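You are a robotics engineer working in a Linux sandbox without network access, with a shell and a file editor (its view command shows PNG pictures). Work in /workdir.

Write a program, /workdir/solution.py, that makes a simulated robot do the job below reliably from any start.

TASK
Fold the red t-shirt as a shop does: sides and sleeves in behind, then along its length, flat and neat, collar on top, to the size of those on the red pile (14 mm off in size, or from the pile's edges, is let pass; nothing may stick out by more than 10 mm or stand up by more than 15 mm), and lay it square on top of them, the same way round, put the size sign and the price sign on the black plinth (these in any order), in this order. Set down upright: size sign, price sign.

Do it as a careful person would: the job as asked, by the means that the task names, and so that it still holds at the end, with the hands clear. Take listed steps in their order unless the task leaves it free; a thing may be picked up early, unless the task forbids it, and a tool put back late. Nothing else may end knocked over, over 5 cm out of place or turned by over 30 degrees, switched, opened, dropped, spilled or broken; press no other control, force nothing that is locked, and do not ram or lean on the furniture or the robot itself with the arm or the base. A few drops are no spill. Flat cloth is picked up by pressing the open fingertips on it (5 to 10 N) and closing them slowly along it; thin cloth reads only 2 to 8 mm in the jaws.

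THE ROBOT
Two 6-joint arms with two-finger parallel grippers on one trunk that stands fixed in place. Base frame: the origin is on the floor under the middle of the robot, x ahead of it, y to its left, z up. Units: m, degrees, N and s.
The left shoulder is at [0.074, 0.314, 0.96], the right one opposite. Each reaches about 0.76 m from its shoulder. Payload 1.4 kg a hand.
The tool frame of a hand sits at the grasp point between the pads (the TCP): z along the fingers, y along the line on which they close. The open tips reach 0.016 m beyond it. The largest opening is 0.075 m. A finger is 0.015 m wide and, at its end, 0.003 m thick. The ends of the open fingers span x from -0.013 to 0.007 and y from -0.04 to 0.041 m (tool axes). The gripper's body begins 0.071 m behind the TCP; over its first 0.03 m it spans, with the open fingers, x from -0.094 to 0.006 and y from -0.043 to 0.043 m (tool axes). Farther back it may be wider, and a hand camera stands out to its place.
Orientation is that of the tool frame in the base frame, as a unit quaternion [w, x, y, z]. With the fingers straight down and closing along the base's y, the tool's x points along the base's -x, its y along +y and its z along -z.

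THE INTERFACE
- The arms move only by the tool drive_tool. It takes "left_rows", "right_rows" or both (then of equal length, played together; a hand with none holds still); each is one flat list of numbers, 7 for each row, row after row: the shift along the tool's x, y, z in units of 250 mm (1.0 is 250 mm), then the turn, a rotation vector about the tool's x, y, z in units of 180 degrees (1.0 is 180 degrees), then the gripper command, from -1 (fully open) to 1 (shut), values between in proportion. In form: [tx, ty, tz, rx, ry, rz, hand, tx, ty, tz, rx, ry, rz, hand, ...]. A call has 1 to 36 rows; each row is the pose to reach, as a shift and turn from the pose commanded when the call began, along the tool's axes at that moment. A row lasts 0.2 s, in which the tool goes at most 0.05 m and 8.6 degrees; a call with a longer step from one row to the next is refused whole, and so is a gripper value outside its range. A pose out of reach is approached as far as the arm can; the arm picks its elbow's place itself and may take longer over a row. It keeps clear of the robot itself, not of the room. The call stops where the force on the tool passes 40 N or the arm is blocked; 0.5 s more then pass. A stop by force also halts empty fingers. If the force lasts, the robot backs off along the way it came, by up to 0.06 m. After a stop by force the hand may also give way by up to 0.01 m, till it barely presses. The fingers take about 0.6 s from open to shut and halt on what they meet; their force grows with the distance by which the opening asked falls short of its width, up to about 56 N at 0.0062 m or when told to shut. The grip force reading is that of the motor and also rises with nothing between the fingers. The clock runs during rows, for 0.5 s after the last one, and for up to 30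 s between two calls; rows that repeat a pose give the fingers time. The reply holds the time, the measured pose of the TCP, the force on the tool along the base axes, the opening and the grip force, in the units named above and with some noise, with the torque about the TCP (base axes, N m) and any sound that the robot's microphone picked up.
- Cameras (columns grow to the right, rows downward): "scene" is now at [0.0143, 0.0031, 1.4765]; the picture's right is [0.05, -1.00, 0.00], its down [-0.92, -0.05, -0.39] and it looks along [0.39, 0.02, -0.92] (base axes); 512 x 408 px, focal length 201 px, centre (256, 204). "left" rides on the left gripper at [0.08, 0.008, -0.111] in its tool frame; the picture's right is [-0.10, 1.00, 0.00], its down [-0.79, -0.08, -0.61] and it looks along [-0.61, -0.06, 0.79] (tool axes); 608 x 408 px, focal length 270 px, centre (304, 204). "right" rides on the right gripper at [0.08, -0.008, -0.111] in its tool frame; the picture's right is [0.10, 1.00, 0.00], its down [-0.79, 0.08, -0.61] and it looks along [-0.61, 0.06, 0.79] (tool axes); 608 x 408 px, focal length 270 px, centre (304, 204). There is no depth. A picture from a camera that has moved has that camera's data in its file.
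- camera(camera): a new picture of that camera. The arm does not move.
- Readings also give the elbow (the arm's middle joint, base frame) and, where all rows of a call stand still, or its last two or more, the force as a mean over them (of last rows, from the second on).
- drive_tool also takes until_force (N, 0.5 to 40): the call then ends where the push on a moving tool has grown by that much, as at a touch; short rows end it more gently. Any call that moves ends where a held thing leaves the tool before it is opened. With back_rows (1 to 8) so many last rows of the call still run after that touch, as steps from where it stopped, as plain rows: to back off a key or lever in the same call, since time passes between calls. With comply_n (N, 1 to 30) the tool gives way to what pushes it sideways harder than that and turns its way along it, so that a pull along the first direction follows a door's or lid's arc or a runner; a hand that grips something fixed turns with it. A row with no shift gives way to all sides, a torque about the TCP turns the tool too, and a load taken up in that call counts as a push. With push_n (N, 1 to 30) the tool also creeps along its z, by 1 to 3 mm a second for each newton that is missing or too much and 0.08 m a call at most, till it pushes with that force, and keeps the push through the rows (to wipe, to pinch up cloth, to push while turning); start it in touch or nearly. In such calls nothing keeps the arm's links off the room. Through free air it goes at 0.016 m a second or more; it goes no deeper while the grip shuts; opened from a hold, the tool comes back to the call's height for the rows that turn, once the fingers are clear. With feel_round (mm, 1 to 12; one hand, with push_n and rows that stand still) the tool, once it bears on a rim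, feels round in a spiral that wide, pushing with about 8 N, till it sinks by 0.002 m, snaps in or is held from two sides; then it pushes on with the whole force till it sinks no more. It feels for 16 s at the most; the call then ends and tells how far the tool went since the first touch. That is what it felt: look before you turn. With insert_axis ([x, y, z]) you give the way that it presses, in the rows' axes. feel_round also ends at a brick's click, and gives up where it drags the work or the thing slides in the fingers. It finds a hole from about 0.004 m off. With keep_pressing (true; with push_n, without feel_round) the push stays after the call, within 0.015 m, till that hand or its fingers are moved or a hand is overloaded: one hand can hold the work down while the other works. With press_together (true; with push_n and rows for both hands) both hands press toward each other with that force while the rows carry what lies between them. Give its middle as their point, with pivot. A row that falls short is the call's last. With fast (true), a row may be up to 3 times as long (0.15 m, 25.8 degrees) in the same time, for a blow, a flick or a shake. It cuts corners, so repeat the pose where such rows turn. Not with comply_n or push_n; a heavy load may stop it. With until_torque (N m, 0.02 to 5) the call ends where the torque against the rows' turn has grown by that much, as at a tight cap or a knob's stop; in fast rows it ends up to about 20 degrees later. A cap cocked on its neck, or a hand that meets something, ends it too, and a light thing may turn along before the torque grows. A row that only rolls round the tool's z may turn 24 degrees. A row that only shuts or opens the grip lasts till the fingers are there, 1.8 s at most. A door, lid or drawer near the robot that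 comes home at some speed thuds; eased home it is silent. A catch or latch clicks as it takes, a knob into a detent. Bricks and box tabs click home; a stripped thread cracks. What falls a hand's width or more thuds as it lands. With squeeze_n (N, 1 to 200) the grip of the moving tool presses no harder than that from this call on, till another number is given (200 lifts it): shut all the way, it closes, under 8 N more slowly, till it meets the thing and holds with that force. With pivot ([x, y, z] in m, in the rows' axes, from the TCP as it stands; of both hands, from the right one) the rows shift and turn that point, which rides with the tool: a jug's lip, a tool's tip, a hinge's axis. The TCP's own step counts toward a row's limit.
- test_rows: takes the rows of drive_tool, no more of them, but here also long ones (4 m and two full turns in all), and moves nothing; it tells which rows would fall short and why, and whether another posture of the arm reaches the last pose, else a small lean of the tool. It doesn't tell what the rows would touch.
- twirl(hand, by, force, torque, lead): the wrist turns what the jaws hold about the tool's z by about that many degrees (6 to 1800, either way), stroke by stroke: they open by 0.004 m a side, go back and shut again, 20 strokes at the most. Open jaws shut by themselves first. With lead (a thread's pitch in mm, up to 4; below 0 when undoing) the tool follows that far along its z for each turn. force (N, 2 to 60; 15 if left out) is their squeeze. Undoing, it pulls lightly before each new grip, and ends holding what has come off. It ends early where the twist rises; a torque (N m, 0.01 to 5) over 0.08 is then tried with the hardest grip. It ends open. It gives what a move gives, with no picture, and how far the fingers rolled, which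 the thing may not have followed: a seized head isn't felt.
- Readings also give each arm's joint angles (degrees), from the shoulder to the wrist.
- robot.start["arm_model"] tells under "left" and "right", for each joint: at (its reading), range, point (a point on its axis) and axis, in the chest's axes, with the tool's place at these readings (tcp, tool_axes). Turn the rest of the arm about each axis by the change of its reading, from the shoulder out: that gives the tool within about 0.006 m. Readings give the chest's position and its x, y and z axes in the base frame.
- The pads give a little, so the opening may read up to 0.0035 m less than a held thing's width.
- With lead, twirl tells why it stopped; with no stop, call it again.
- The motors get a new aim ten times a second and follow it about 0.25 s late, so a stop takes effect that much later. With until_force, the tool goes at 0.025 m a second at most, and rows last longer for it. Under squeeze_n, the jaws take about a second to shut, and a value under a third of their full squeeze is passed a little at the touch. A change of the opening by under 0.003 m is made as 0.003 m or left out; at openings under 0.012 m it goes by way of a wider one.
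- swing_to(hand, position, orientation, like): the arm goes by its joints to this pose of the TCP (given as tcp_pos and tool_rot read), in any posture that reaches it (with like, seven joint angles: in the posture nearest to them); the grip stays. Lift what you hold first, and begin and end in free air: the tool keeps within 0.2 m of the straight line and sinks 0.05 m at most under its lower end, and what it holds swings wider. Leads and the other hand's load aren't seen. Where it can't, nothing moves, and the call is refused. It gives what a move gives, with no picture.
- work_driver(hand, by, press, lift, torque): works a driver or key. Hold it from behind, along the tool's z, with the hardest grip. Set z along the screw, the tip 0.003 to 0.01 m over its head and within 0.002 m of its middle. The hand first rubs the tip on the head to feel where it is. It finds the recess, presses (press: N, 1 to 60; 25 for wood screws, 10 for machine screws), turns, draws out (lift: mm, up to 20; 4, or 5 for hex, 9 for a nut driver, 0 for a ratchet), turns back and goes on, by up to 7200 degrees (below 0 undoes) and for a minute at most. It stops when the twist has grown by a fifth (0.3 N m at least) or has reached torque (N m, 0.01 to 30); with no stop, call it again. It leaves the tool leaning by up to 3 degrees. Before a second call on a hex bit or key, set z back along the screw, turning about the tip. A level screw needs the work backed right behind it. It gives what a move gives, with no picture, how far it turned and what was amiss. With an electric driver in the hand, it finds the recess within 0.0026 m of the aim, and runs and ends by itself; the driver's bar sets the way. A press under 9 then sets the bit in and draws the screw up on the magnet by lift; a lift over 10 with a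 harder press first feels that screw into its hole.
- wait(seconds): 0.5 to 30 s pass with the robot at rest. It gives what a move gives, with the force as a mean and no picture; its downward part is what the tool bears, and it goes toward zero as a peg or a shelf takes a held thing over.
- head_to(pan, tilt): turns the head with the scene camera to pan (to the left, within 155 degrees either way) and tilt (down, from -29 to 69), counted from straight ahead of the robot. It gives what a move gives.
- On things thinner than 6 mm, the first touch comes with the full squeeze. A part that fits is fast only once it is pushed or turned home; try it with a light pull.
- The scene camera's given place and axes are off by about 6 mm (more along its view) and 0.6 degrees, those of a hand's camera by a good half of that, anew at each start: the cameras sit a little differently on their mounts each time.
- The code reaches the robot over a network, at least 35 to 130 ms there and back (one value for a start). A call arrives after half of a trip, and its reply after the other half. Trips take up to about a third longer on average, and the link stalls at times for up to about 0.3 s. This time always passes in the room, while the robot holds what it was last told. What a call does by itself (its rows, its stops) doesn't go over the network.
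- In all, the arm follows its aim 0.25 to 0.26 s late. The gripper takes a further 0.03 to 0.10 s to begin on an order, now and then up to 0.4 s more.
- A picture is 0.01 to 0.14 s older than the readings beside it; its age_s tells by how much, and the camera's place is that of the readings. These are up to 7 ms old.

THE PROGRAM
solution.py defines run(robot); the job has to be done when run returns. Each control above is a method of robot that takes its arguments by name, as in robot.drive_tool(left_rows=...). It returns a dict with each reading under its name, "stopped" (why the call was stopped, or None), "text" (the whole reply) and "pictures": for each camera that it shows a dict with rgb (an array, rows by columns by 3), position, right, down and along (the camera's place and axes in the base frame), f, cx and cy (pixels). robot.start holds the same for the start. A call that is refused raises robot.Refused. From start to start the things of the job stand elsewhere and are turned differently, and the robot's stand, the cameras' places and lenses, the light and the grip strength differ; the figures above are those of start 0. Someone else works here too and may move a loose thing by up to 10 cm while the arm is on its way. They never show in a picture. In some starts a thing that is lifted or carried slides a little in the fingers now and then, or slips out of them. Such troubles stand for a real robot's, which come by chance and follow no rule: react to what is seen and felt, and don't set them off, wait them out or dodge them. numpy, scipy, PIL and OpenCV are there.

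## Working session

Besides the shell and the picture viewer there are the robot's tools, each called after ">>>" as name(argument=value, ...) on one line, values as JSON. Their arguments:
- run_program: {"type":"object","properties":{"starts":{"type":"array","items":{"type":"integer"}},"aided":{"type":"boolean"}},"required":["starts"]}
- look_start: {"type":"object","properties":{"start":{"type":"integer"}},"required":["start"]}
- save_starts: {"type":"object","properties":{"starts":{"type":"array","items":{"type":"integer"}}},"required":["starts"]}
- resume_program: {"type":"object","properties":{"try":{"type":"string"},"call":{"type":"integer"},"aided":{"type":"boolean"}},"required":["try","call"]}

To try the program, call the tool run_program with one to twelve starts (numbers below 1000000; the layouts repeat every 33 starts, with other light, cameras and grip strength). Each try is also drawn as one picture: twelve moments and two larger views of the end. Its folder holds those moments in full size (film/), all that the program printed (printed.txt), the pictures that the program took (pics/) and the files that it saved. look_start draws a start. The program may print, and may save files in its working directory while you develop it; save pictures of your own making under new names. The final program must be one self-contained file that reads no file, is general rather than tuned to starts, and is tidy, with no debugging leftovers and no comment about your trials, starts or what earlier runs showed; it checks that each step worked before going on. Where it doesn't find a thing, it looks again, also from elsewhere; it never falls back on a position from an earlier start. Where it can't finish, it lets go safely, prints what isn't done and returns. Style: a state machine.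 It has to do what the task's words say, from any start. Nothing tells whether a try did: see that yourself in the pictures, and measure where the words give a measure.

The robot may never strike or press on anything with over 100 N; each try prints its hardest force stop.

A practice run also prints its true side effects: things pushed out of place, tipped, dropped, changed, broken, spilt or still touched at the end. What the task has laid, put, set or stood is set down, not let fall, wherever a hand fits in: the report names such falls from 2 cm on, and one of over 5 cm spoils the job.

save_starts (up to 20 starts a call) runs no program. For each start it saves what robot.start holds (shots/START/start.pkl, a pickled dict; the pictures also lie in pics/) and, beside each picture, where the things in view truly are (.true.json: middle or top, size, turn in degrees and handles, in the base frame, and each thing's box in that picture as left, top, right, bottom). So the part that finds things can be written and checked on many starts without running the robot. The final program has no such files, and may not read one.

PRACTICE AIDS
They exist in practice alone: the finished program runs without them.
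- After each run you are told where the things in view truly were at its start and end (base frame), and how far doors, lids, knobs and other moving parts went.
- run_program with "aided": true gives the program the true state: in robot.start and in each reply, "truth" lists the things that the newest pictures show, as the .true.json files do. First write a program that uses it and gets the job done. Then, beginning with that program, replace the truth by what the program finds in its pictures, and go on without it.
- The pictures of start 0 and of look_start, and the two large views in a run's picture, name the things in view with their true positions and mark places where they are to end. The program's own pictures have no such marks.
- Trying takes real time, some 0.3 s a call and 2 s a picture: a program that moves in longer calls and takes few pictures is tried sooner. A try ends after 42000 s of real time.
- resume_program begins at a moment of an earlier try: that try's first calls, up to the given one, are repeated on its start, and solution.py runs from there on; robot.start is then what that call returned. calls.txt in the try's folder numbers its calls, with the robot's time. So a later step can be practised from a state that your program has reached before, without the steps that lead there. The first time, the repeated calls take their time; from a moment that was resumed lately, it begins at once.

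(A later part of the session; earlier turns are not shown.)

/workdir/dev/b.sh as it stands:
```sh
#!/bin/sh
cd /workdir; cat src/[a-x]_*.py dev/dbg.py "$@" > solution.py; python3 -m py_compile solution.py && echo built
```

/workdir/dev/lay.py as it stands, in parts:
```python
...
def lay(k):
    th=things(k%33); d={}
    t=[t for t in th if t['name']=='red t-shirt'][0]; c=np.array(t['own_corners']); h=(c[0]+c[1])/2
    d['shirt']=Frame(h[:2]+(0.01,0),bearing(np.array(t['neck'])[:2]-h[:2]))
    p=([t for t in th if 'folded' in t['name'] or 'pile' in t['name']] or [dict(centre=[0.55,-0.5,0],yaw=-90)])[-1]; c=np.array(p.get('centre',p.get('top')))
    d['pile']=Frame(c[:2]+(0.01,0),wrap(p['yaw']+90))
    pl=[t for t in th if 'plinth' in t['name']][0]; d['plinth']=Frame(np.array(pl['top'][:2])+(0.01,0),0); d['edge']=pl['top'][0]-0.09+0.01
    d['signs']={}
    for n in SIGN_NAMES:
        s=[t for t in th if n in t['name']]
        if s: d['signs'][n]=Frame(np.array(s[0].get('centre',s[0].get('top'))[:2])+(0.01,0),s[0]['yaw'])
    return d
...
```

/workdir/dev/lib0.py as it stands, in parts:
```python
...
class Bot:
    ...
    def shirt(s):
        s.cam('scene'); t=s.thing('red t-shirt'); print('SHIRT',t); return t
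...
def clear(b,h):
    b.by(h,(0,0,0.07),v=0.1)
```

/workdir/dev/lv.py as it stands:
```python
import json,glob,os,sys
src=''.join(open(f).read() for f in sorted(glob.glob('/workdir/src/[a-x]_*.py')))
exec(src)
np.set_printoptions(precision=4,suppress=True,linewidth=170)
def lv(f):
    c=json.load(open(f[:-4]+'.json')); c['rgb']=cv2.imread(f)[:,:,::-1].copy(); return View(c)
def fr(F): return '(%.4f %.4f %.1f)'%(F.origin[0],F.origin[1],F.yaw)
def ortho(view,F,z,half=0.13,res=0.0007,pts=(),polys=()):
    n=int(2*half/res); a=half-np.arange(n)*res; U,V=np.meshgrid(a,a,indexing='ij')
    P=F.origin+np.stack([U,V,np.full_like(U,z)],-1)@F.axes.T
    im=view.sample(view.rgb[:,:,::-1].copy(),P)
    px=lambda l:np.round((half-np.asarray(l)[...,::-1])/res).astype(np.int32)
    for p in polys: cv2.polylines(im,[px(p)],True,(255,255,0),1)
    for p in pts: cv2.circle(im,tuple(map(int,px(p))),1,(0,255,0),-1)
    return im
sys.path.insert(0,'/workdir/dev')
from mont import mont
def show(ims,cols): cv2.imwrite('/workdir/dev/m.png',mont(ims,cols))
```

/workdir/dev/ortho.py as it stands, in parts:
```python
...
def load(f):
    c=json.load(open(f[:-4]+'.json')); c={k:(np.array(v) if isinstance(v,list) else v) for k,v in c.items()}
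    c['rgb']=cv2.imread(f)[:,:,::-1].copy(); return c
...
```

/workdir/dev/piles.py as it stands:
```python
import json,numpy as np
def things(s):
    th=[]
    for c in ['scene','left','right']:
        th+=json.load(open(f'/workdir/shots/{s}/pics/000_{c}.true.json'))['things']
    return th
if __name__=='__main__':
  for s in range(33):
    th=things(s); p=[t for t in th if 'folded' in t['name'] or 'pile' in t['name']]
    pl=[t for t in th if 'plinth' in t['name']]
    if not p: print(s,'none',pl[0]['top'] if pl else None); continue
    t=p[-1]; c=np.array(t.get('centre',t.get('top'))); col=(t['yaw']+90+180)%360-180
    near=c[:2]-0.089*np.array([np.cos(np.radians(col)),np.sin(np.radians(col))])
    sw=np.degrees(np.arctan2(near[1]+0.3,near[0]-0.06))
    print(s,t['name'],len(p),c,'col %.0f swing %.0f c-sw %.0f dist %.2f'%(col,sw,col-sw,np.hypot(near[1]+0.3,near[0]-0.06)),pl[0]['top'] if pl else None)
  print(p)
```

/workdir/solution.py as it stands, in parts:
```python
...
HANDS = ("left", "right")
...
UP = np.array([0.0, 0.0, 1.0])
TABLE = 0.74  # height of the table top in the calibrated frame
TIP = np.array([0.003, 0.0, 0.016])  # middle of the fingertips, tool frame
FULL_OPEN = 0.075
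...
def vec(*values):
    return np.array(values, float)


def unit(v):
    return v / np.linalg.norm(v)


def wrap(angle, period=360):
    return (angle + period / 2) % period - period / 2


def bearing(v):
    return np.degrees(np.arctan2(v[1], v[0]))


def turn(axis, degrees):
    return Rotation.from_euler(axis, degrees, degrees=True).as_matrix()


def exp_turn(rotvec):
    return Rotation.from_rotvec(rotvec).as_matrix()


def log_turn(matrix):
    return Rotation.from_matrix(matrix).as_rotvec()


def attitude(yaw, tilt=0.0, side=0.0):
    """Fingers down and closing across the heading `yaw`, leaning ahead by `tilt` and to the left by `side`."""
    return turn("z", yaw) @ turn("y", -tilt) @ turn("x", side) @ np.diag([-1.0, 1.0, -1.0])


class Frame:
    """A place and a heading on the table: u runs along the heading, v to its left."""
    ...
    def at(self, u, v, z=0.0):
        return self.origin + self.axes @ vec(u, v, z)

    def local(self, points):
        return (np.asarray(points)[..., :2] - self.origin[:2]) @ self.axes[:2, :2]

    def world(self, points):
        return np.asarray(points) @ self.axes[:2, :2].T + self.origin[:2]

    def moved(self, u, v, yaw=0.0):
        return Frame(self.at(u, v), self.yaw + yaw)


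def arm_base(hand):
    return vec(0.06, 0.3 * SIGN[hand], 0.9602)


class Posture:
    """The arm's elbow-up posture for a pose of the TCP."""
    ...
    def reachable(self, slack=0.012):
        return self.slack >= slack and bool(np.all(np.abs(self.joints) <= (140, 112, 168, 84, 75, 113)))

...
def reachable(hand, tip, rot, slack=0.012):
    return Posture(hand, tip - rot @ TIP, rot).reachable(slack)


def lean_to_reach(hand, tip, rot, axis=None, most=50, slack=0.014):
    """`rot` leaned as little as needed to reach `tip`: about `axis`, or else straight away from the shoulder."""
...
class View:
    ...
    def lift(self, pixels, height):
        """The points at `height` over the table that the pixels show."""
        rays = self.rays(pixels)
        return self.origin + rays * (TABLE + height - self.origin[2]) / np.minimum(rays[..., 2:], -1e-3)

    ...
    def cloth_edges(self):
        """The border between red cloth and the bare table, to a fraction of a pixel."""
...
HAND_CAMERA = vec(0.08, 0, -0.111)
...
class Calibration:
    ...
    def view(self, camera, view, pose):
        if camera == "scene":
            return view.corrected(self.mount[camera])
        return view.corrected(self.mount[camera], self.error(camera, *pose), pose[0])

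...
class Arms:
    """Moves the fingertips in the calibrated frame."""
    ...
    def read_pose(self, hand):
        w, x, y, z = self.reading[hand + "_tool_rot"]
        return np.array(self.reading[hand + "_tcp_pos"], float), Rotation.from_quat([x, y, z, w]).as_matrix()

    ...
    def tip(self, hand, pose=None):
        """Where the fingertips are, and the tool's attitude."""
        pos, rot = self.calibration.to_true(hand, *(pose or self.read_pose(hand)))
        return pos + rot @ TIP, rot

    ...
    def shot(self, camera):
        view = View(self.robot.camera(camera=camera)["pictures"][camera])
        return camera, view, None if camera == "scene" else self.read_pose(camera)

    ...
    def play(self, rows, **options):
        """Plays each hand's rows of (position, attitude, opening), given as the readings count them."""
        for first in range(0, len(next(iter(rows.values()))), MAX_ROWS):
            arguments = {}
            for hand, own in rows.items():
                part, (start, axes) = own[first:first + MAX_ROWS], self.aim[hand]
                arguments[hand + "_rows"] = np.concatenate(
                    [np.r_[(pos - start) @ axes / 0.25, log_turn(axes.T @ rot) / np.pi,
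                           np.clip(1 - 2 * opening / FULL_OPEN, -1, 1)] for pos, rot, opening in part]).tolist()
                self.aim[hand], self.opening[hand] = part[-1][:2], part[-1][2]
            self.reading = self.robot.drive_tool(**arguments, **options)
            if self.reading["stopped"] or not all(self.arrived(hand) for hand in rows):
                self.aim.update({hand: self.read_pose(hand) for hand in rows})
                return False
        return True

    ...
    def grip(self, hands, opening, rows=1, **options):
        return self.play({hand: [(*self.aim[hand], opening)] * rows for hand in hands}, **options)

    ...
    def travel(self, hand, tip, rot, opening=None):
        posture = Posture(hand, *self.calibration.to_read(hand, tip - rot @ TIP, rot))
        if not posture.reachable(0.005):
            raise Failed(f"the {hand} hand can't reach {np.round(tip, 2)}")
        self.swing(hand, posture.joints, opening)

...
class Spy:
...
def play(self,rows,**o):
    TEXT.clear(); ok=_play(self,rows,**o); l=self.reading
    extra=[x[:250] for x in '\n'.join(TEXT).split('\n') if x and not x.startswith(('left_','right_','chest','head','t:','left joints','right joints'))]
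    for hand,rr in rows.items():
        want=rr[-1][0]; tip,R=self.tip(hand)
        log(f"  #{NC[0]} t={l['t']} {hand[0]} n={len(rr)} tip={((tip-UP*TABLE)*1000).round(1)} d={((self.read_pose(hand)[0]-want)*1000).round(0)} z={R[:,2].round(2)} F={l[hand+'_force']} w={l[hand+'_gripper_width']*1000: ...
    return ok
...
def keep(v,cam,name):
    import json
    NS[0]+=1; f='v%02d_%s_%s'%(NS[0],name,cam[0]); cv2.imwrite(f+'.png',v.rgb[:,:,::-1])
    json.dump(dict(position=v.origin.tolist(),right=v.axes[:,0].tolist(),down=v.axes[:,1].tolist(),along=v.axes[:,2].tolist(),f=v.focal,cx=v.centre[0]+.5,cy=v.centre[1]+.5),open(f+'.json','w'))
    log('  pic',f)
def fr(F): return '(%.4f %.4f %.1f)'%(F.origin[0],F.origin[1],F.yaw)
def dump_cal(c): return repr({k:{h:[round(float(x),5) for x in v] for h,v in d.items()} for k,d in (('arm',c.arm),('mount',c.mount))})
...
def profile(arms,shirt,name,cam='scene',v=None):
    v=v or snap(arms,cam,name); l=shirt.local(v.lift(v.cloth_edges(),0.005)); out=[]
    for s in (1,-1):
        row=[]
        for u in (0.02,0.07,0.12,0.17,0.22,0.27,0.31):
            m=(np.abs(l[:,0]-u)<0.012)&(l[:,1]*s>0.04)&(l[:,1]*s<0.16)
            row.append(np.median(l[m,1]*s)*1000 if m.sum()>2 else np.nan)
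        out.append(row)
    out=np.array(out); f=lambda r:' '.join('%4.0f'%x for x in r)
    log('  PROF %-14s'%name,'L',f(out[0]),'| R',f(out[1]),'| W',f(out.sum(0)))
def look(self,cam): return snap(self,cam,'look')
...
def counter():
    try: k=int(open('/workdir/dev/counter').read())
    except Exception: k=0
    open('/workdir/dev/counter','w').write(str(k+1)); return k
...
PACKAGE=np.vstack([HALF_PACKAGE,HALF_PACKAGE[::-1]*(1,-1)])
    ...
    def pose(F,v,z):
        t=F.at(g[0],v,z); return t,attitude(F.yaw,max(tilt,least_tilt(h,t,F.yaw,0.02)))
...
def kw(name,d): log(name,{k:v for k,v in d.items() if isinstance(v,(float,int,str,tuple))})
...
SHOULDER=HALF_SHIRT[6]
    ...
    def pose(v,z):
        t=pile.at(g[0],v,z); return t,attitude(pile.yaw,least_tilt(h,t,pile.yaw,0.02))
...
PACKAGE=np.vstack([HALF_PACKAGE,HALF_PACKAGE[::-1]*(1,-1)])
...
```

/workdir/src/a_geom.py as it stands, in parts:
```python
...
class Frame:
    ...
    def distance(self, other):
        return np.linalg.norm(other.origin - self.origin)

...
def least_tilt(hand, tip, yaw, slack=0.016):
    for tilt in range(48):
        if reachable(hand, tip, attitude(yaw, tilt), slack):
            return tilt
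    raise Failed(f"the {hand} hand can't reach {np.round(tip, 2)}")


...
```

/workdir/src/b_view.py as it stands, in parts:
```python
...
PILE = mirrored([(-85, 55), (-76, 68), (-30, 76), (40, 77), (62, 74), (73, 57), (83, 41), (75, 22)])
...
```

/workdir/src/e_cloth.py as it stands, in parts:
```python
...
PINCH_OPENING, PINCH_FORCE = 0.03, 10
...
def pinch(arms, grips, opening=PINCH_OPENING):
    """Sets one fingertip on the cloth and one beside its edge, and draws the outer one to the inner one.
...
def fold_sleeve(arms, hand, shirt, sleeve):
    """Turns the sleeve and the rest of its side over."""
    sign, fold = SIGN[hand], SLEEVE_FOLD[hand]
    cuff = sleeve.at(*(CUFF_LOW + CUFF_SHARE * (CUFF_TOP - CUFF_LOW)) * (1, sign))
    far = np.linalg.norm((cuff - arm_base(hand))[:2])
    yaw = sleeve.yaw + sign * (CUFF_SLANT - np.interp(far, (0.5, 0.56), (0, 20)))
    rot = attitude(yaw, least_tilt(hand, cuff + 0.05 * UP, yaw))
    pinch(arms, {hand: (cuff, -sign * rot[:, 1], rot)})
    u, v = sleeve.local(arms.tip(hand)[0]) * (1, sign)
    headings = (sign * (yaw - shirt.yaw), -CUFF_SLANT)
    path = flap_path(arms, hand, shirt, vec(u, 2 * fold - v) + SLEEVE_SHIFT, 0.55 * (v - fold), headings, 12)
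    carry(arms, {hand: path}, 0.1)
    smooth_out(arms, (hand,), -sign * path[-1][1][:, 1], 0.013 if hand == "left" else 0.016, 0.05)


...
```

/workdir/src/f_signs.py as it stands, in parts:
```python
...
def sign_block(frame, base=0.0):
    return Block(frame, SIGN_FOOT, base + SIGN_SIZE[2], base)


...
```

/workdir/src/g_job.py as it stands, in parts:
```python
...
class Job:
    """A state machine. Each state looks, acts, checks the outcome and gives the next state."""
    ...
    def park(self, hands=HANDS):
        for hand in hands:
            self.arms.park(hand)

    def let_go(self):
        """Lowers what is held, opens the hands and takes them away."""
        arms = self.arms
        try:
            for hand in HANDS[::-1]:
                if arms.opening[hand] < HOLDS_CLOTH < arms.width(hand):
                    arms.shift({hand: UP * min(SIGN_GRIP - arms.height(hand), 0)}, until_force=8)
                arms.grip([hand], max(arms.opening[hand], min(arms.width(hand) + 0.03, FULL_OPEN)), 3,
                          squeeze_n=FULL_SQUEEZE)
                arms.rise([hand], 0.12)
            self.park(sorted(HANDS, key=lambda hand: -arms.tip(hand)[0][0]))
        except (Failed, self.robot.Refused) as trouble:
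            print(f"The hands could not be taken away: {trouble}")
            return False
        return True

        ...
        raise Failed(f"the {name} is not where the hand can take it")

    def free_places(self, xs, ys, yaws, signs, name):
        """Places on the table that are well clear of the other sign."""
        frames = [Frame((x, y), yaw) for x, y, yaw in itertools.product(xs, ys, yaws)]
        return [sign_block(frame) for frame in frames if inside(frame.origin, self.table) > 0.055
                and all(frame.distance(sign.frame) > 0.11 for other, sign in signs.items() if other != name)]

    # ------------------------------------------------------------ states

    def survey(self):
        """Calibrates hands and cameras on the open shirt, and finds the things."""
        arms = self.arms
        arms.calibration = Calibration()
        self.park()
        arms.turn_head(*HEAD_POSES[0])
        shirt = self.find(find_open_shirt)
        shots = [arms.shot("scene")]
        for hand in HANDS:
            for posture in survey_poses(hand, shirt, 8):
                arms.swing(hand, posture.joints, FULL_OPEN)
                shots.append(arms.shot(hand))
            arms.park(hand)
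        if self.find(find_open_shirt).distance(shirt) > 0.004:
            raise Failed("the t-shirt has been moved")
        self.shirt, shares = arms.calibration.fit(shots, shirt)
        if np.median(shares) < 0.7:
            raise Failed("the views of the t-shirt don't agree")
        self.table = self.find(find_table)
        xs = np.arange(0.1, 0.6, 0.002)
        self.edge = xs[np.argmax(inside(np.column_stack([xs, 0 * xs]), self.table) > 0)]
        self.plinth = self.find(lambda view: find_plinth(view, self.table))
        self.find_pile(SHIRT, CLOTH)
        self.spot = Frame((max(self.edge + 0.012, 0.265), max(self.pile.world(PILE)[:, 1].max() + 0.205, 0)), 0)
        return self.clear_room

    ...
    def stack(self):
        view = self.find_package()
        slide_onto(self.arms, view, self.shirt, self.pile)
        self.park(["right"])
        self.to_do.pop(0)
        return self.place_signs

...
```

```bash
cd /workdir && cat > dev/dbg.py <<'EOF'

# ======== development aids
import time, json, os, glob, traceback
np.set_printoptions(precision=4,suppress=True,linewidth=170)
T0=time.time()
LOG=open('log.txt','w',buffering=1)
def log(*a): LOG.write(' '.join(str(x) for x in a)+'\n')
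_print=print
def print(*a): _print(*a); log('PRINT',*a)
_play=Arms.play
NC=[0]; TEXT=[]; LT=[0]; TRUTH={}
class Spy:
    def __init__(s,r): s.r=r
    def __getattr__(s,k):
        f=getattr(s.r,k)
        if k in('start','Refused'): return f
        def g(**kw):
            NC[0]+=1; r=f(**kw); LT[0]=r.get('t',LT[0])
            for t in r.get('truth') or []:
                n=t['name']+('' if 'folded' not in t['name'] else 'T' if t['centre'][2]>0.76 else 'B'); TRUTH[n]=t
            if k=='drive_tool': TEXT.append(r['text'])
            return r
        return g
_init=Arms.__init__
def init(self,robot): _init(self,Spy(robot))
Arms.__init__=init
def play(self,rows,**o):
    TEXT.clear(); ok=_play(self,rows,**o); l=self.reading
    extra=[x[:250] for x in '\n'.join(TEXT).split('\n') if x and not x.startswith(('left_','right_','chest','head','t:','left joints','right joints'))]
    for hand,rr in rows.items():
        want=rr[-1][0]; tip,R=self.tip(hand)
        log(f"  #{NC[0]} t={l['t']} {hand[0]} n={len(rr)} tip={((tip-UP*TABLE)*1000).round(1)} d={((self.read_pose(hand)[0]-want)*1000).round(0)} z={R[:,2].round(2)} F={l[hand+'_force']} w={l[hand+'_gripper_width']*1000:.1f} gf={l[hand+'_finger_force']} wall={time.time()-T0:.0f}",o or '',extra or '','' if ok else 'NOTOK')
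    return ok
Arms.play=play
NS=[0]; STATE=['']
def snap(arms,cam,name):
    v=arms.calibration.view(*arms.shot(cam)); keep(v,cam,name); return v
def keep(v,cam,name):
    NS[0]+=1; f='v%02d_%s_%s'%(NS[0],name,cam[0]); cv2.imwrite(f+'.png',v.rgb[:,:,::-1])
    json.dump(dict(position=v.origin.tolist(),right=v.axes[:,0].tolist(),down=v.axes[:,1].tolist(),along=v.axes[:,2].tolist(),f=v.focal,cx=v.centre[0]+.5,cy=v.centre[1]+.5),open(f+'.json','w'))
    log('  pic',f)
Arms.look=lambda self,cam: snap(self,cam,STATE[0])
def fr(F): return '(%.4f %.4f %.1f)'%(F.origin[0],F.origin[1],F.yaw)
def number(): return int(os.getcwd().split('start')[-1])
def counter():
    try: k=int(open('/workdir/dev/counter').read())
    except Exception: k=0
    open('/workdir/dev/counter','w').write(str(k+1)); return k
def profile(view,shirt,name):
    l=shirt.local(view.lift(view.cloth_edges(),0.005)); out=[]
    for s in (1,-1):
        row=[]
        for u in (0.02,0.07,0.12,0.17,0.22,0.27,0.31):
            m=(np.abs(l[:,0]-u)<0.012)&(l[:,1]*s>0.04)&(l[:,1]*s<0.16)
            row.append(np.median(l[m,1]*s)*1000 if m.sum()>2 else np.nan)
        out.append(row)
    out=np.array(out); f=lambda r:' '.join('%4.0f'%x for x in r)
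    log('  PROF %-14s'%name,'L',f(out[0]),'| R',f(out[1]),'| W',f(out.sum(0)))
def overhead(arms,hand,point,dist=0.27):
    best=None
    for yaw in range(-120,121,15):
      for tilt in range(-10,30,5):
        rot=attitude(yaw,tilt); ray=rot@unit(vec(-0.45,0,0.9)); cam=point-ray*dist; pos=cam-rot@HAND_CAMERA
        P=Posture(hand,pos,rot)
        if P.reachable(0.022) and np.all(np.abs(P.joints)<(135,107,163,79,70,108)) and (best is None or ray[2]<best[0]): best=(ray[2],pos+rot@TIP,rot)
    arms.travel(hand,best[1],best[2],FULL_OPEN)
def measure(arms,F,name,hand='right',z=0.0,side=True,dist=0.27):
    overhead(arms,hand,F.at(0,0,z),dist)
    v=snap(arms,hand,name+'top'); l=F.local(v.lift(v.cloth_edges(),z+0.01)); l=l[np.abs(l).max(1)<0.125]
    if len(l)>5: log('MEAS',name,fr(F),'u',np.percentile(l[:,0]*1000,(0.3,99.7)).round(),'v',np.percentile(l[:,1]*1000,(0.3,99.7)).round(),'size',np.diff(np.percentile(l*1000,(0.3,99.7),axis=0),axis=0).round())
    if side:
        a=bearing(F.origin-arm_base(hand)); t=F.at(0,0,z+0.08)-turn("z",a)[:,0]*0.15; arms.travel(hand,t,lean_to_reach(hand,t,attitude(a,45)),FULL_OPEN); snap(arms,hand,name+'side')
    arms.park(hand)
def truths(tag):
    for n,t in TRUTH.items():
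        if n=='red t-shirt': log('  TRUE',tag,'shirt',t['centre'],'top',t['top_z'],'own',t['own_corners'][:2],'neck',t['neck'])
        elif 'folded' in n and tag in('stack','place_signs','end'): log('  TRUE',tag,n[-1],t['centre'],t['yaw'],t['tilt'])
        elif 'sign' in n and tag in('clear_room','place_signs','end'): log('  TRUE',tag,n,t['centre'],t['yaw'],t['tilt'])
def enc(x):
    if isinstance(x,Frame): return dict(F=[*x.origin[:2],x.yaw])
    if isinstance(x,np.ndarray): return dict(A=x.tolist())
    if isinstance(x,dict): return dict(D={k:enc(v) for k,v in x.items()})
    if isinstance(x,(list,tuple)): return [enc(v) for v in x]
    return x.item() if isinstance(x,np.generic) else x
def dec(x):
    if isinstance(x,list): return [dec(v) for v in x]
    if isinstance(x,dict): return Frame(x['F'][:2],x['F'][2]) if 'F' in x else np.array(x['A']) if 'A' in x else {k:dec(v) for k,v in x['D'].items()}
    return x
SAVED=[]; BEFORE={}; STOP=[None]; FIRST=[None]
class Stop(Exception): pass
def traced(name,f):
    def g(self):
        if FIRST[0]: first=FIRST.pop(); FIRST.append(None); return getattr(self,first)
        STATE[0]=name; a=self.arms
        SAVED.append(dict(t=LT[0],call=NC[0],state=name,job={k:enc(v) for k,v in self.__dict__.items() if k not in('robot','arms')},cal=enc(a.calibration.__dict__),aim=enc(a.aim),opening=a.opening)); json.dump(SAVED,open('states.json','w'))
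        log('STATE',name,'call',NC[0],'t',LT[0],'shirt',self.shirt and fr(self.shirt),'pile',self.pile and fr(self.pile))
        if name in BEFORE: BEFORE[name](self)
        if STOP[0]==name: raise Stop()
        try: return f(self)
        except Failed: log(traceback.format_exc(limit=-3)); raise
        finally: truths(name)
    g.__name__=name; return g
_src=open('/workdir/src/g_job.py').read()
import re as _re
for _n in _re.findall(r'def (\w+)\(self\):',_src[_src.index('--- states'):]):
    if not _n.startswith('find_'): setattr(Job,_n,traced(_n,getattr(Job,_n)))
_fs=Job.find_shirt
def _find_shirt(self,*a,**k):
    v=_fs(self,*a,**k); log('  found',fr(self.shirt)); profile(v,self.shirt,STATE[0]); return v
Job.find_shirt=_find_shirt
_fp=Job.find_package
def _find_package(self):
    want=self.shirt; v=_fp(self); l=self.shirt.local(block_edges(v,self.shirt,PACKAGE,0.024)); log('  package',fr(self.shirt),'want',fr(want),'size',(np.ptp(l,axis=0)*1000).round()); return v
Job.find_package=_find_package
_fsl=find_sleeve
def find_sleeve(view,shirt,sign):
    f=_fsl(view,shirt,sign); log('  sleeve swing %.1f'%(sign*(f.yaw-shirt.yaw))); return f
_ls=Job.locate_sign
def _locate(self,view,name):
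    b=_ls(self,view,name); t=TRUTH.get(name); log('  sign',name,fr(b.frame),b.base,t and (((b.frame.origin-t['centre'])[:2]*1000).round(),round(wrap(b.frame.yaw-t['yaw'],180)))); return b
Job.locate_sign=_locate
_ms=move_sign
def move_sign(arms,sign,grip,goal,route):
    log('  MOVE',grip.hand,'heading',grip.heading,'tilt',grip.tilt,fr(sign.frame),'->',fr(goal.frame),len(route)); return _ms(arms,sign,grip,goal,route)
def setup(job): pass
def run(robot):
    job=Job(robot); t=robot.start['t']
    if t>1:
        for f in sorted(glob.glob('/workdir/runs/*_start%d/states.json'%number()),reverse=True):
            s=[s for s in json.load(open(f)) if abs(s['t']-t)<0.06]
            if s: break
        s=s[0]; log('resumed',f,s['state']); job.__dict__.update({k:dec(v) for k,v in s['job'].items()}); job.arms.calibration.__dict__.update(dec(s['cal']))
        job.arms.aim={h:tuple(p) for h,p in dec(s['aim']).items()}; job.arms.opening=s['opening']; FIRST[0]=s['state']; NC[0]=s['call']+1
    setup(job)
    try: job.run()
    except Stop: pass
    except Exception: log('CRASH',traceback.format_exc()); _print('CRASH')
    log('END t',LT[0])
EOF
cat > dev/e23.py <<'EOF'
def setup(job):
    def fin(j):
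        if not getattr(j,'judged',0): j.judged=1; measure(j.arms,j.pile,'final',z=0.045,dist=0.3)
    BEFORE['place_signs']=fin
    BEFORE['line_up']=lambda j: measure(j.arms,j.shirt,'pk')
EOF
cat > dev/fake.py <<'EOF'
"""dry run of solution.py against a kinematic stand-in (checks script errors, reach and row limits only)"""
import os,sys,pickle,shutil
sys.path.insert(0,'/workdir/dev')
import lay as LAY
k=int(sys.argv[1]); d='/tmp/fake_start%d'%k; shutil.rmtree(d,ignore_errors=True); os.makedirs(d); os.chdir(d)
exec(open('/workdir/solution.py').read())
D=LAY.lay(k); cv=lambda f:Frame(f.origin,f.yaw); SG={n:sign_block(cv(f)) for n,f in D['signs'].items()}; W=[0.003]
class Fake:
    class Refused(Exception): pass
    def __init__(s):
        s.start=pickle.load(open('/workdir/shots/%d/start.pkl'%(k%33),'rb')); s.t=0; s.cmd={}; s.pose={}; s.w={h:0.075 for h in HANDS}
        for h in HANDS:
            w,x,y,z=s.start[h+'_tool_rot']; s.pose[h]=(np.array(s.start[h+'_tcp_pos']),Rotation.from_quat([x,y,z,w]).as_matrix())
    def r(s):
        o=dict(t=round(s.t,1),stopped=None,text='',pictures={})
        for h in HANDS:
            x,y,z,w=Rotation.from_matrix(s.pose[h][1]).as_quat()
            o.update({h+'_tcp_pos':s.pose[h][0].tolist(),h+'_tool_rot':[w,x,y,z],h+'_force':[0,0,0],h+'_gripper_width':s.w[h],h+'_finger_force':0})
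        return o
    def wait(s,seconds): s.t+=seconds; return s.r()
    def head_to(s,**k): return s.r()
    def camera(s,camera): o=s.r(); o['pictures'][camera]=s.start['pictures'][camera]; return o
    def drive_tool(s,**kw):
        n=set()
        for h in HANDS:
            if h+'_rows' in kw:
                rows=np.array(kw[h+'_rows']).reshape(-1,7); n.add(len(rows)); p0,R0=s.cmd.get(h,s.pose[h]); p,R=p0,R0; assert len(rows)<=36
                for r in rows:
                    p2,R2=p0+R0@r[:3]*0.25,R0@exp_turn(r[3:6]*np.pi)
                    m=3 if kw.get('fast') else 1; assert np.linalg.norm(p2-p)<=0.05*m and np.degrees(np.linalg.norm(log_turn(R.T@R2)))<=8.6*m,'row too long'
                    P=Posture(h,p2,R2)
                    if P.slack<0.003 or np.any(np.abs(P.joints)>(145,116,172,88,80,117)): log('UNREACHABLE',STATE[0],h,p2,P.joints.round(0),P.slack)
                    p,R=p2,R2
                s.cmd[h]=s.pose[h]=(p,R); s.w[h]=max((1-rows[-1,6])/2*0.075,W[0])
        for h in HANDS:
            p,R=s.pose[h]; z=J[0].arms.tip(h,(p,R))[0][2] if J else 9; s.pose[h]=(p+UP*max(0,TABLE-z),R)
        assert len(n)==1; s.t+=0.5+0.2*n.pop(); return s.r()
J=[]
def survey(self):
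    J.append(self); self.park(); self.shirt=cv(D['shirt']); self.pile=cv(D['pile']); self.plinth=cv(D['plinth']); self.edge=D['edge']+0.003
    self.table=np.array([(self.edge,0.55),(0.9,0.55),(0.9,-0.7),(self.edge,-0.7)]); self.choose_spot(); log('spot',fr(self.spot)); return self.clear_room
Job.survey=survey
Arms.look=lambda s,c:None
Job.find_shirt=Job.find_package=Job.find_pile=lambda *a,**k:None
Job.locate_sign=lambda s,v,n:SG[n]
find_plinth=lambda *a:cv(D['plinth'])
find_sleeve=lambda v,shirt,s:shirt.moved(*SHOULDER*(1,s),s*15).moved(*-SHOULDER*(1,s))
shoulder_corner=lambda v,strip,s:strip.at(0.33,0.064*s)
def block_edges(view,frame,polygon,top):
    a=np.linspace(0,1,30)[:,None,None]; return frame.world((polygon+(np.roll(polygon,-1,0)-polygon)*a).reshape(-1,2))
_m=move_sign
def move_sign(arms,sign,grip,goal,route):
    W[0]=grip.span; _m(arms,sign,grip,goal,route); W[0]=0.003
    SG[min(SG,key=lambda n:SG[n].frame.distance(sign.frame))]=goal
if os.path.exists('/workdir/dev/fake2.py'): exec(open('/workdir/dev/fake2.py').read())
def setup(job): pass
run(Fake()); LOG.close()
L=open('log.txt').read().split('\n'); _print(k,'\n'.join([x[:170] for x in L if x.startswith(('UNREACH',))][:2]+[x[:170] for x in L if x.startswith(('  MOVE','END'))][-int(sys.argv[2]):]))
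if any('CRASH' in x for x in L): _print('\n'.join(L[-12:]))
EOF
python3 - <<'EOF'
p='/workdir/src/g_job.py'; s=open(p).read()
s=s.replace('''        self.spot = Frame((max(self.edge + 0.012, 0.265), max(self.pile.world(PILE)[:, 1].max() + 0.205, 0)), 0)
''','''        self.choose_spot()
''').replace('''    def let_go(self):''','''    def choose_spot(self):
        """The place for the folding: near the robot, and far enough from the pile for the hands to work."""
        self.spot = Frame((max(self.edge + 0.012, 0.265), max(self.pile.world(PILE)[:, 1].max() + 0.205, 0)), 0)

    def let_go(self):''')
open(p,'w').write(s)
EOF
dev/b.sh dev/e23.py && nproc && time python3 dev/fake.py 0 9
```

```text
built
2
The job is done.
0 UNREACHABLE fold_side left [0.5907 0.1676 0.75  ] [-14.  80.  26.  64.  12. -51.] 0.0029631439718350583
UNREACHABLE fold_side left [0.5907 0.1676 0.75  ] [-14.  80.  26.  64.  12. -51.] 0.0029631439718350583
  MOVE left heading 0 tilt 0 (0.4130 0.2560 -17.0) -> (0.4200 0.3300 0.0) 5
  MOVE left heading 0 tilt 0 (0.4200 0.3300 0.0) -> (0.4300 0.0000 0.0) 19
  MOVE right heading 0 tilt 0 (0.4300 0.0000 0.0) -> (0.4250 -0.3830 -90.0) 21
  MOVE left heading 180 tilt 5 (0.5410 0.4320 -111.0) -> (0.4300 0.0000 180.0) 25
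  MOVE right heading 180 tilt 0 (0.4300 0.0000 180.0) -> (0.4250 -0.2970 -90.0) 17
END t 340.2
real	0m3.934s
user	0m3.964s
sys	0m0.076s
```

```bash
cd /workdir && python3 - <<'EOF'
p='/workdir/src/e_cloth.py'; s=open(p).read()
s=s.replace('''    rot = attitude(yaw, least_tilt(hand, cuff + 0.05 * UP, yaw))
    pinch(arms, {hand: (cuff, -sign * rot[:, 1], rot)})
''','''    inward = -sign * attitude(yaw)[:, 1]
    tilt = max(least_tilt(hand, cuff + step, yaw) for step in (0.05 * UP, PINCH_OPENING * inward - 0.01 * UP))
    pinch(arms, {hand: (cuff, inward, attitude(yaw, tilt))})
''')
open(p,'w').write(s)
EOF
dev/b.sh dev/e23.py; for k in $(seq 0 32); do python3 dev/fake.py $k 1 | tr '\n' ' ' | cut -c1-260; echo; done; grep -h MOVE /tmp/fake_start*/log.txt | awk '{print $2,$4%180,$6}' | sort | uniq -c
```

```text
built
The job is done. 0 END t 340.0 

The job is done. 1 END t 341.5 

The job is done. 2 END t 315.7 

The job is done. 3 END t 305.4 

The job is done. 4 END t 340.0 

The job is done. 5 END t 340.4 

The job is done. 6 END t 349.5 

The job is done. 7 END t 349.9 

The job is done. 8 END t 364.6 

The job is done. 9 END t 342.1 

The job is done. 10 END t 317.3 

The job is done. 11 END t 319.6 

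The job is done. 12 END t 314.5 

The job is done. 13 END t 360.9 

The job is done. 14 END t 356.1 

The job is done. 15 END t 344.7 

The job is done. 16 END t 318.4 

The job is done. 17 END t 316.4 

The job is done. 18 END t 335.3 

The job is done. 19 END t 351.1 

The job is done. 20 END t 357.1 

The job is done. 21 END t 340.7 

The job is done. 22 END t 347.1 

The job is done. 23 END t 339.7 

The job is done. 24 END t 314.7 

The job is done. 25 END t 349.7 

The job is done. 26 END t 350.9 

The job is done. 27 END t 318.4 

The job is done. 28 END t 337.8 

The job is done. 29 END t 304.8 

The job is done. 30 END t 314.7 

The job is done. 31 END t 333.1 

The job is done. 32 END t 314.9 

     89 left 0 0
      2 left 0 15
      1 left 0 20
      1 left 0 25
      2 left 0 35
      5 left 0 5
      1 left 90 20
     66 right 0 0
```

>>> run_program(starts=[2013,2017,2021,2024,2025,2026,2031,2032,2036,2039,2040,2045], aided=true)

```text
start 2013: the program ran to its end; ended at 449 s after 263 calls; force stops 0; side effects: none; picture: runs/046_start2013/film.png
truly, at the start (base frame, m): red t-shirt middle [0.572, 0.029, 0.742], its own corners (two of the hem, then the upper outer ends) [[0.392, -0.109, 0.742], [0.387, 0.16, 0.745], [0.655, 0.24, 0.743], [0.663, -0.179, 0.743]], the middle of its top edge [0.732, 0.032, 0.742], 100% lying open; size sign middle [0.403, 0.256, 0.761], turned -17.0 degrees; black plinth top [0.415, -0.34, 0.755], turned -90.0 degrees; price sign middle [0.531, 0.432, 0.761], turned -111.0 degrees; folded red t-shirt middle [0.573, -0.278, 0.77], turned -105.0 degrees; folded red t-shirt middle [0.57, -0.282, 0.75], turned -108.0 degrees
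truly, at the end (base frame, m): red t-shirt middle [0.558, -0.265, 0.782], its own corners (two of the hem, then the upper outer ends) [[0.643, -0.266, 0.792], [0.618, -0.305, 0.789], [0.586, -0.23, 0.777], [0.572, -0.296, 0.789]], the middle of its top edge [0.638, -0.27, 0.793], 25% lying open; size sign middle [0.416, -0.382, 0.776], turned -90.0 degrees; black plinth top [0.415, -0.34, 0.755], turned -90.0 degrees; price sign middle [0.531, 0.432, 0.761], turned -111.0 degrees
place_signs: the size sign is not in view, or not upright
place_signs: the size sign is not in view, or not upright
place_signs: the size sign is not in view, or not upright
place_signs: the size sign is not in view, or not upright
Not done: putting the signs on the plinth

start 2017: the program ran to its end; ended at 502 s after 288 calls; force stops 0; side effects: none; picture: runs/046_start2017/film.png
truly, at the start (base frame, m): red t-shirt middle [0.548, 0.011, 0.742], its own corners (two of the hem, then the upper outer ends) [[0.374, -0.135, 0.742], [0.358, 0.134, 0.745], [0.622, 0.225, 0.743], [0.649, -0.191, 0.743]], the middle of its top edge [0.708, 0.021, 0.742], 100% lying open; size sign middle [0.422, 0.242, 0.761], turned 159.0 degrees; black plinth top [0.365, -0.34, 0.755], turned -90.0 degrees; price sign middle [0.643, 0.322, 0.761], turned -140.0 degrees; folded red t-shirt middle [0.58, -0.283, 0.77], turned -81.0 degrees; folded red t-shirt middle [0.577, -0.275, 0.75], turned -83.0 degrees
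truly, at the end (base frame, m): red t-shirt middle [0.56, -0.296, 0.791], its own corners (two of the hem, then the upper outer ends) [[0.625, -0.241, 0.789], [0.651, -0.277, 0.793], [0.56, -0.259, 0.802], [0.532, -0.289, 0.786]], the middle of its top edge [0.64, -0.303, 0.792], 30% lying open; size sign middle [0.352, -0.383, 0.776], turned 88.0 degrees; black plinth top [0.365, -0.34, 0.755], turned -90.0 degrees; price sign middle [0.643, 0.322, 0.761], turned -140.0 degrees
line_up: no folded red t-shirt in view
place_signs: the fingers did not catch the sign
place_signs: the size sign is not in view, or not upright
place_signs: the size sign is not in view, or not upright
place_signs: the size sign is not in view, or not upright
Not done: putting the signs on the plinth

start 2021: the program ran to its end; ended at 540 s after 315 calls; force stops 0; side effects: none; picture: runs/046_start2021/film.png
truly, at the start (base frame, m): red t-shirt middle [0.545, -0.064, 0.742], its own corners (two of the hem, then the upper outer ends) [[0.355, -0.188, 0.742], [0.371, 0.08, 0.745], [0.644, 0.139, 0.743], [0.62, -0.278, 0.743]], the middle of its top edge [0.705, -0.074, 0.742], 100% lying open; size sign middle [0.438, 0.274, 0.761], turned -99.0 degrees; black plinth top [0.415, -0.44, 0.755], turned -90.0 degrees; price sign middle [0.478, 0.122, 0.761], turned 170.0 degrees
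truly, at the end (base frame, m): red t-shirt middle [0.548, -0.526, 0.793], its own corners (two of the hem, then the upper outer ends) [[0.626, -0.526, 0.791], [0.619, -0.57, 0.791], [0.576, -0.493, 0.795], [0.542, -0.539, 0.793]], the middle of its top edge [0.628, -0.553, 0.792], 27% lying open; size sign middle [0.422, -0.396, 0.776], turned 88.0 degrees; black plinth top [0.415, -0.44, 0.755], turned -90.0 degrees; price sign middle [0.421, -0.481, 0.776], turned 91.0 degrees; folded red t-shirt middle [0.563, -0.548, 0.77], turned -105.0 degrees; folded red t-shirt middle [0.564, -0.529, 0.75], turned -112.0 degrees
clear_room: the fingers did not catch the sign
place_signs: the black plinth is not in view
place_signs: the size sign is not in view, or not upright
place_signs: the size sign is not in view, or not upright
place_signs: the black plinth is not in view
Not done: putting the signs on the plinth

start 2024: the program ran to its end; ended at 481 s after 270 calls; force stops 0; side effects: size sign tipped; picture: runs/046_start2024/film.png
truly, at the start (base frame, m): red t-shirt middle [0.54, 0.092, 0.742], its own corners (two of the hem, then the upper outer ends) [[0.4, -0.086, 0.742], [0.329, 0.173, 0.745], [0.57, 0.317, 0.743], [0.68, -0.087, 0.743]], the middle of its top edge [0.696, 0.134, 0.742], 100% lying open; size sign middle [0.467, 0.385, 0.761], turned 73.0 degrees; black plinth top [0.365, -0.29, 0.755], turned -90.0 degrees; price sign middle [0.544, 0.45, 0.761], turned 165.0 degrees; folded red t-shirt middle [0.57, -0.276, 0.77], turned -86.0 degrees; folded red t-shirt middle [0.569, -0.272, 0.75], turned -89.0 degrees
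truly, at the end (base frame, m): red t-shirt middle [0.553, -0.285, 0.792], its own corners (two of the hem, then the upper outer ends) [[0.629, -0.243, 0.79], [0.636, -0.303, 0.79], [0.568, -0.259, 0.792], [0.558, -0.305, 0.785]], the middle of its top edge [0.634, -0.291, 0.791], 29% lying open; size sign middle [0.395, -0.43, 0.753], turned -175.0 degrees; black plinth top [0.365, -0.29, 0.755], turned -90.0 degrees; price sign middle [0.36, -0.333, 0.776], turned 91.0 degrees
place_signs: the size sign is not in view, or not upright
place_signs: the right hand has no way to move the sign
place_signs: the left hand has no way to move the sign
place_signs: the right hand has no way to move the sign
Not done: putting the signs on the plinth

start 2025: the program ran to its end; ended at 372 s after 206 calls; force stops 0; side effects: none; picture: runs/046_start2025/film.png
truly, at the start (base frame, m): red t-shirt middle [0.472, 0.08, 0.742], its own corners (two of the hem, then the upper outer ends) [[0.332, -0.098, 0.742], [0.261, 0.162, 0.745], [0.502, 0.305, 0.743], [0.612, -0.099, 0.743]], the middle of its top edge [0.628, 0.122, 0.742], 100% lying open; size sign middle [0.324, 0.356, 0.761], turned -120.0 degrees; black plinth top [0.315, -0.29, 0.755], turned -90.0 degrees; price sign middle [0.452, 0.443, 0.761], turned -40.0 degrees; folded red t-shirt middle [0.466, -0.319, 0.77], turned -82.0 degrees; folded red t-shirt middle [0.464, -0.312, 0.75], turned -85.0 degrees
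truly, at the end (base frame, m): red t-shirt middle [0.521, -0.01, 0.753], its own corners (two of the hem, then the upper outer ends) [[0.601, -0.006, 0.749], [0.593, -0.032, 0.749], [0.539, 0.025, 0.759], [0.504, -0.014, 0.745]], the middle of its top edge [0.6, -0.021, 0.748], 28% lying open; size sign middle [0.324, 0.356, 0.761], turned -120.0 degrees; black plinth top [0.315, -0.29, 0.755], turned -90.0 degrees; price sign middle [0.452, 0.443, 0.761], turned -40.0 degrees; folded red t-shirt middle [0.466, -0.319, 0.77], turned -82.0 degrees; folded red t-shirt middle [0.464, -0.312, 0.75], turned -85.0 degrees
line_up: no folded red t-shirt in view
line_up: no folded red t-shirt in view
line_up: no folded red t-shirt in view
line_up: no folded red t-shirt in view
Not done: laying it on the pile, putting the signs on the plinth

start 2026: the program ran to its end; ended at 530 s after 309 calls; force stops 0; side effects: none; picture: runs/046_start2026/film.png
truly, at the start (base frame, m): red t-shirt middle [0.573, -0.032, 0.742], its own corners (two of the hem, then the upper outer ends) [[0.416, -0.194, 0.742], [0.372, 0.072, 0.745], [0.626, 0.189, 0.743], [0.694, -0.224, 0.743]], the middle of its top edge [0.732, -0.006, 0.742], 100% lying open; size sign middle [0.374, 0.251, 0.761], turned -173.0 degrees; black plinth top [0.415, -0.39, 0.755], turned -90.0 degrees; price sign middle [0.435, 0.171, 0.761], turned -61.0 degrees
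truly, at the end (base frame, m): red t-shirt middle [0.633, -0.395, 0.791], its own corners (two of the hem, then the upper outer ends) [[0.714, -0.366, 0.793], [0.721, -0.413, 0.794], [0.646, -0.354, 0.798], [0.603, -0.4, 0.79]], the middle of its top edge [0.704, -0.37, 0.798], 27% lying open; size sign middle [0.416, -0.345, 0.776], turned 88.0 degrees; black plinth top [0.415, -0.39, 0.755], turned -90.0 degrees; price sign middle [0.416, -0.435, 0.776], turned -91.0 degrees
place_signs: the black plinth is not in view
place_signs: the black plinth is not in view
place_signs: the black plinth is not in view
place_signs: the black plinth is not in view
Not done: putting the signs on the plinth

start 2031: the program ran to its end; ended at 380 s after 220 calls; force stops 0; side effects: none; picture: runs/046_start2031/film.png
truly, at the start (base frame, m): red t-shirt middle [0.509, -0.09, 0.742], its own corners (two of the hem, then the upper outer ends) [[0.317, -0.212, 0.742], [0.337, 0.057, 0.745], [0.611, 0.112, 0.743], [0.581, -0.305, 0.743]], the middle of its top edge [0.669, -0.102, 0.742], 100% lying open; size sign middle [0.367, 0.215, 0.761], turned 1.0 degrees; black plinth top [0.365, -0.44, 0.755], turned -90.0 degrees; price sign middle [0.372, 0.287, 0.761], turned 145.0 degrees; folded red t-shirt middle [0.52, -0.454, 0.77], turned -72.0 degrees; folded red t-shirt middle [0.517, -0.447, 0.75], turned -75.0 degrees
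truly, at the end (base frame, m): red t-shirt middle [0.517, -0.015, 0.753], its own corners (two of the hem, then the upper outer ends) [[0.596, -0.012, 0.749], [0.594, -0.039, 0.755], [0.538, 0.025, 0.755], [0.515, -0.033, 0.747]], the middle of its top edge [0.594, -0.032, 0.758], 27% lying open; size sign middle [0.492, 0.292, 0.761], turned 0.0 degrees; black plinth top [0.365, -0.44, 0.755], turned -90.0 degrees; price sign middle [0.372, 0.287, 0.761], turned 145.0 degrees; folded red t-shirt middle [0.52, -0.454, 0.77], turned -72.0 degrees; folded red t-shirt middle [0.517, -0.447, 0.75], turned -75.0 degrees
line_up: no folded red t-shirt in view
line_up: no folded red t-shirt in view
line_up: no folded red t-shirt in view
line_up: no folded red t-shirt in view
Not done: laying it on the pile, putting the signs on the plinth

start 2032: the program ran to its end; ended at 570 s after 352 calls; force stops 0; side effects: none; picture: runs/046_start2032/film.png
truly, at the start (base frame, m): red t-shirt middle [0.588, -0.093, 0.742], its own corners (two of the hem, then the upper outer ends) [[0.416, -0.241, 0.742], [0.396, 0.028, 0.745], [0.659, 0.122, 0.743], [0.691, -0.295, 0.743]], the middle of its top edge [0.748, -0.081, 0.742], 100% lying open; size sign middle [0.396, 0.2, 0.761], turned -114.0 degrees; black plinth top [0.415, -0.44, 0.755], turned -90.0 degrees; price sign middle [0.482, 0.339, 0.761], turned 150.0 degrees
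truly, at the end (base frame, m): red t-shirt middle [0.578, -0.481, 0.793], its own corners (two of the hem, then the upper outer ends) [[0.633, -0.414, 0.79], [0.656, -0.459, 0.795], [0.582, -0.447, 0.8], [0.563, -0.485, 0.785]], the middle of its top edge [0.651, -0.449, 0.797], 29% lying open; size sign middle [0.418, -0.397, 0.776], turned 90.0 degrees; black plinth top [0.415, -0.44, 0.755], turned -90.0 degrees; price sign middle [0.417, -0.485, 0.776], turned 90.0 degrees; folded red t-shirt middle [0.561, -0.46, 0.75], turned -59.0 degrees
clear_room: the size sign is not in view, or not upright
line_up: the hand was stopped while sliding the t-shirt
place_signs: the size sign is not in view, or not upright
place_signs: the black plinth is not in view
place_signs: the black plinth is not in view
place_signs: the black plinth is not in view
Not done: putting the signs on the plinth

start 2036: the program ran to its end; ended at 512 s after 304 calls; force stops 0; side effects: none; picture: runs/046_start2036/film.png
truly, at the start (base frame, m): red t-shirt middle [0.458, -0.104, 0.742], its own corners (two of the hem, then the upper outer ends) [[0.282, -0.247, 0.742], [0.269, 0.022, 0.745], [0.535, 0.109, 0.743], [0.555, -0.309, 0.743]], the middle of its top edge [0.618, -0.096, 0.742], 100% lying open; size sign middle [0.339, 0.4, 0.761], turned -74.0 degrees; black plinth top [0.265, -0.44, 0.755], turned -90.0 degrees; price sign middle [0.273, 0.266, 0.761], turned -132.0 degrees; folded red t-shirt middle [0.433, -0.483, 0.77], turned -118.0 degrees; folded red t-shirt middle [0.431, -0.48, 0.75], turned -121.0 degrees
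truly, at the end (base frame, m): red t-shirt middle [0.427, -0.436, 0.784], its own corners (two of the hem, then the upper outer ends) [[0.502, -0.355, 0.749], [0.525, -0.386, 0.761], [0.449, -0.447, 0.796], [0.43, -0.418, 0.787]], the middle of its top edge [0.475, -0.511, 0.782], 35% lying open; size sign middle [0.265, -0.391, 0.776], turned -90.0 degrees; black plinth top [0.265, -0.44, 0.755], turned -90.0 degrees; price sign middle [0.266, -0.478, 0.776], turned 89.0 degrees; folded red t-shirt middle [0.433, -0.483, 0.77], turned -118.0 degrees; folded red t-shirt middle [0.431, -0.48, 0.75], turned -121.0 degrees
clear_room: the fingers did not catch the sign
place_signs: the black plinth is not in view
place_signs: the black plinth is not in view
place_signs: the black plinth is not in view
place_signs: the black plinth is not in view
Not done: putting the signs on the plinth

start 2039: the program ran to its end; ended at 546 s after 310 calls; force stops 0; side effects: none; picture: runs/046_start2039/film.png
truly, at the start (base frame, m): red t-shirt middle [0.439, -0.088, 0.742], its own corners (two of the hem, then the upper outer ends) [[0.24, -0.197, 0.742], [0.277, 0.07, 0.745], [0.554, 0.107, 0.743], [0.497, -0.308, 0.743]], the middle of its top edge [0.598, -0.111, 0.742], 100% lying open; size sign middle [0.375, 0.163, 0.761], turned -49.0 degrees; black plinth top [0.265, -0.49, 0.755], turned -90.0 degrees; price sign middle [0.565, 0.15, 0.761], turned 113.0 degrees; folded red t-shirt middle [0.443, -0.471, 0.77], turned -123.0 degrees; folded red t-shirt middle [0.44, -0.465, 0.75], turned -125.0 degrees
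truly, at the end (base frame, m): red t-shirt middle [0.42, -0.466, 0.791], its own corners (two of the hem, then the upper outer ends) [[0.503, -0.478, 0.789], [0.476, -0.531, 0.79], [0.449, -0.454, 0.791], [0.412, -0.496, 0.788]], the middle of its top edge [0.482, -0.519, 0.788], 28% lying open; size sign middle [0.265, -0.439, 0.776], turned -90.0 degrees; black plinth top [0.265, -0.49, 0.755], turned -90.0 degrees; price sign middle [0.264, -0.534, 0.776], turned 90.0 degrees; folded red t-shirt middle [0.434, -0.49, 0.77], turned -119.0 degrees; folded red t-shirt middle [0.437, -0.472, 0.75], turned -123.0 degrees
place_signs: the black plinth is not in view
place_signs: the black plinth is not in view
place_signs: the black plinth is not in view
place_signs: the black plinth is not in view
Not done: putting the signs on the plinth

start 2040: the program ran to its end; ended at 354 s after 205 calls; force stops 0; side effects: none; picture: runs/046_start2040/film.png
truly, at the start (base frame, m): red t-shirt middle [0.43, 0.1, 0.742], its own corners (two of the hem, then the upper outer ends) [[0.253, -0.042, 0.742], [0.242, 0.227, 0.745], [0.509, 0.312, 0.743], [0.526, -0.105, 0.743]], the middle of its top edge [0.59, 0.106, 0.742], 100% lying open; size sign middle [0.378, 0.377, 0.761], turned -127.0 degrees; black plinth top [0.315, -0.29, 0.755], turned -90.0 degrees; price sign middle [0.451, 0.371, 0.761], turned -50.0 degrees; folded red t-shirt middle [0.523, -0.279, 0.77], turned -107.0 degrees; folded red t-shirt middle [0.52, -0.282, 0.75], turned -109.0 degrees
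truly, at the end (base frame, m): red t-shirt middle [0.513, 0.005, 0.754], its own corners (two of the hem, then the upper outer ends) [[0.595, 0.023, 0.749], [0.573, -0.028, 0.748], [0.537, 0.044, 0.757], [0.495, 0.009, 0.746]], the middle of its top edge [0.59, -0.01, 0.746], 27% lying open; size sign middle [0.378, 0.377, 0.761], turned -127.0 degrees; black plinth top [0.315, -0.29, 0.755], turned -90.0 degrees; price sign middle [0.451, 0.371, 0.761], turned -50.0 degrees
line_up: no folded red t-shirt in view
line_up: no folded red t-shirt in view
line_up: no folded red t-shirt in view
line_up: no folded red t-shirt in view
Not done: laying it on the pile, putting the signs on the plinth

start 2045: the program ran to its end; ended at 372 s after 208 calls; force stops 0; side effects: none; picture: runs/046_start2045/film.png
truly, at the start (base frame, m): red t-shirt middle [0.52, 0.085, 0.742], its own corners (two of the hem, then the upper outer ends) [[0.317, -0.017, 0.742], [0.363, 0.248, 0.745], [0.641, 0.276, 0.743], [0.571, -0.136, 0.743]], the middle of its top edge [0.678, 0.058, 0.742], 100% lying open; size sign middle [0.317, 0.37, 0.761], turned 116.0 degrees; black plinth top [0.315, -0.29, 0.755], turned -90.0 degrees; price sign middle [0.5, 0.466, 0.761], turned -26.0 degrees; folded red t-shirt middle [0.501, -0.23, 0.77], turned -77.0 degrees; folded red t-shirt middle [0.498, -0.222, 0.75], turned -80.0 degrees
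truly, at the end (base frame, m): red t-shirt middle [0.51, 0.057, 0.754], its own corners (two of the hem, then the upper outer ends) [[0.589, 0.066, 0.75], [0.572, 0.063, 0.748], [0.539, 0.088, 0.755], [0.509, 0.02, 0.749]], the middle of its top edge [0.593, 0.05, 0.75], 26% lying open; size sign middle [0.317, 0.37, 0.761], turned 116.0 degrees; black plinth top [0.315, -0.29, 0.755], turned -90.0 degrees; price sign middle [0.5, 0.466, 0.761], turned -26.0 degrees
line_up: no folded red t-shirt in view
line_up: no folded red t-shirt in view
line_up: no folded red t-shirt in view
line_up: no folded red t-shirt in view
Not done: laying it on the pile, putting the signs on the plinth
```

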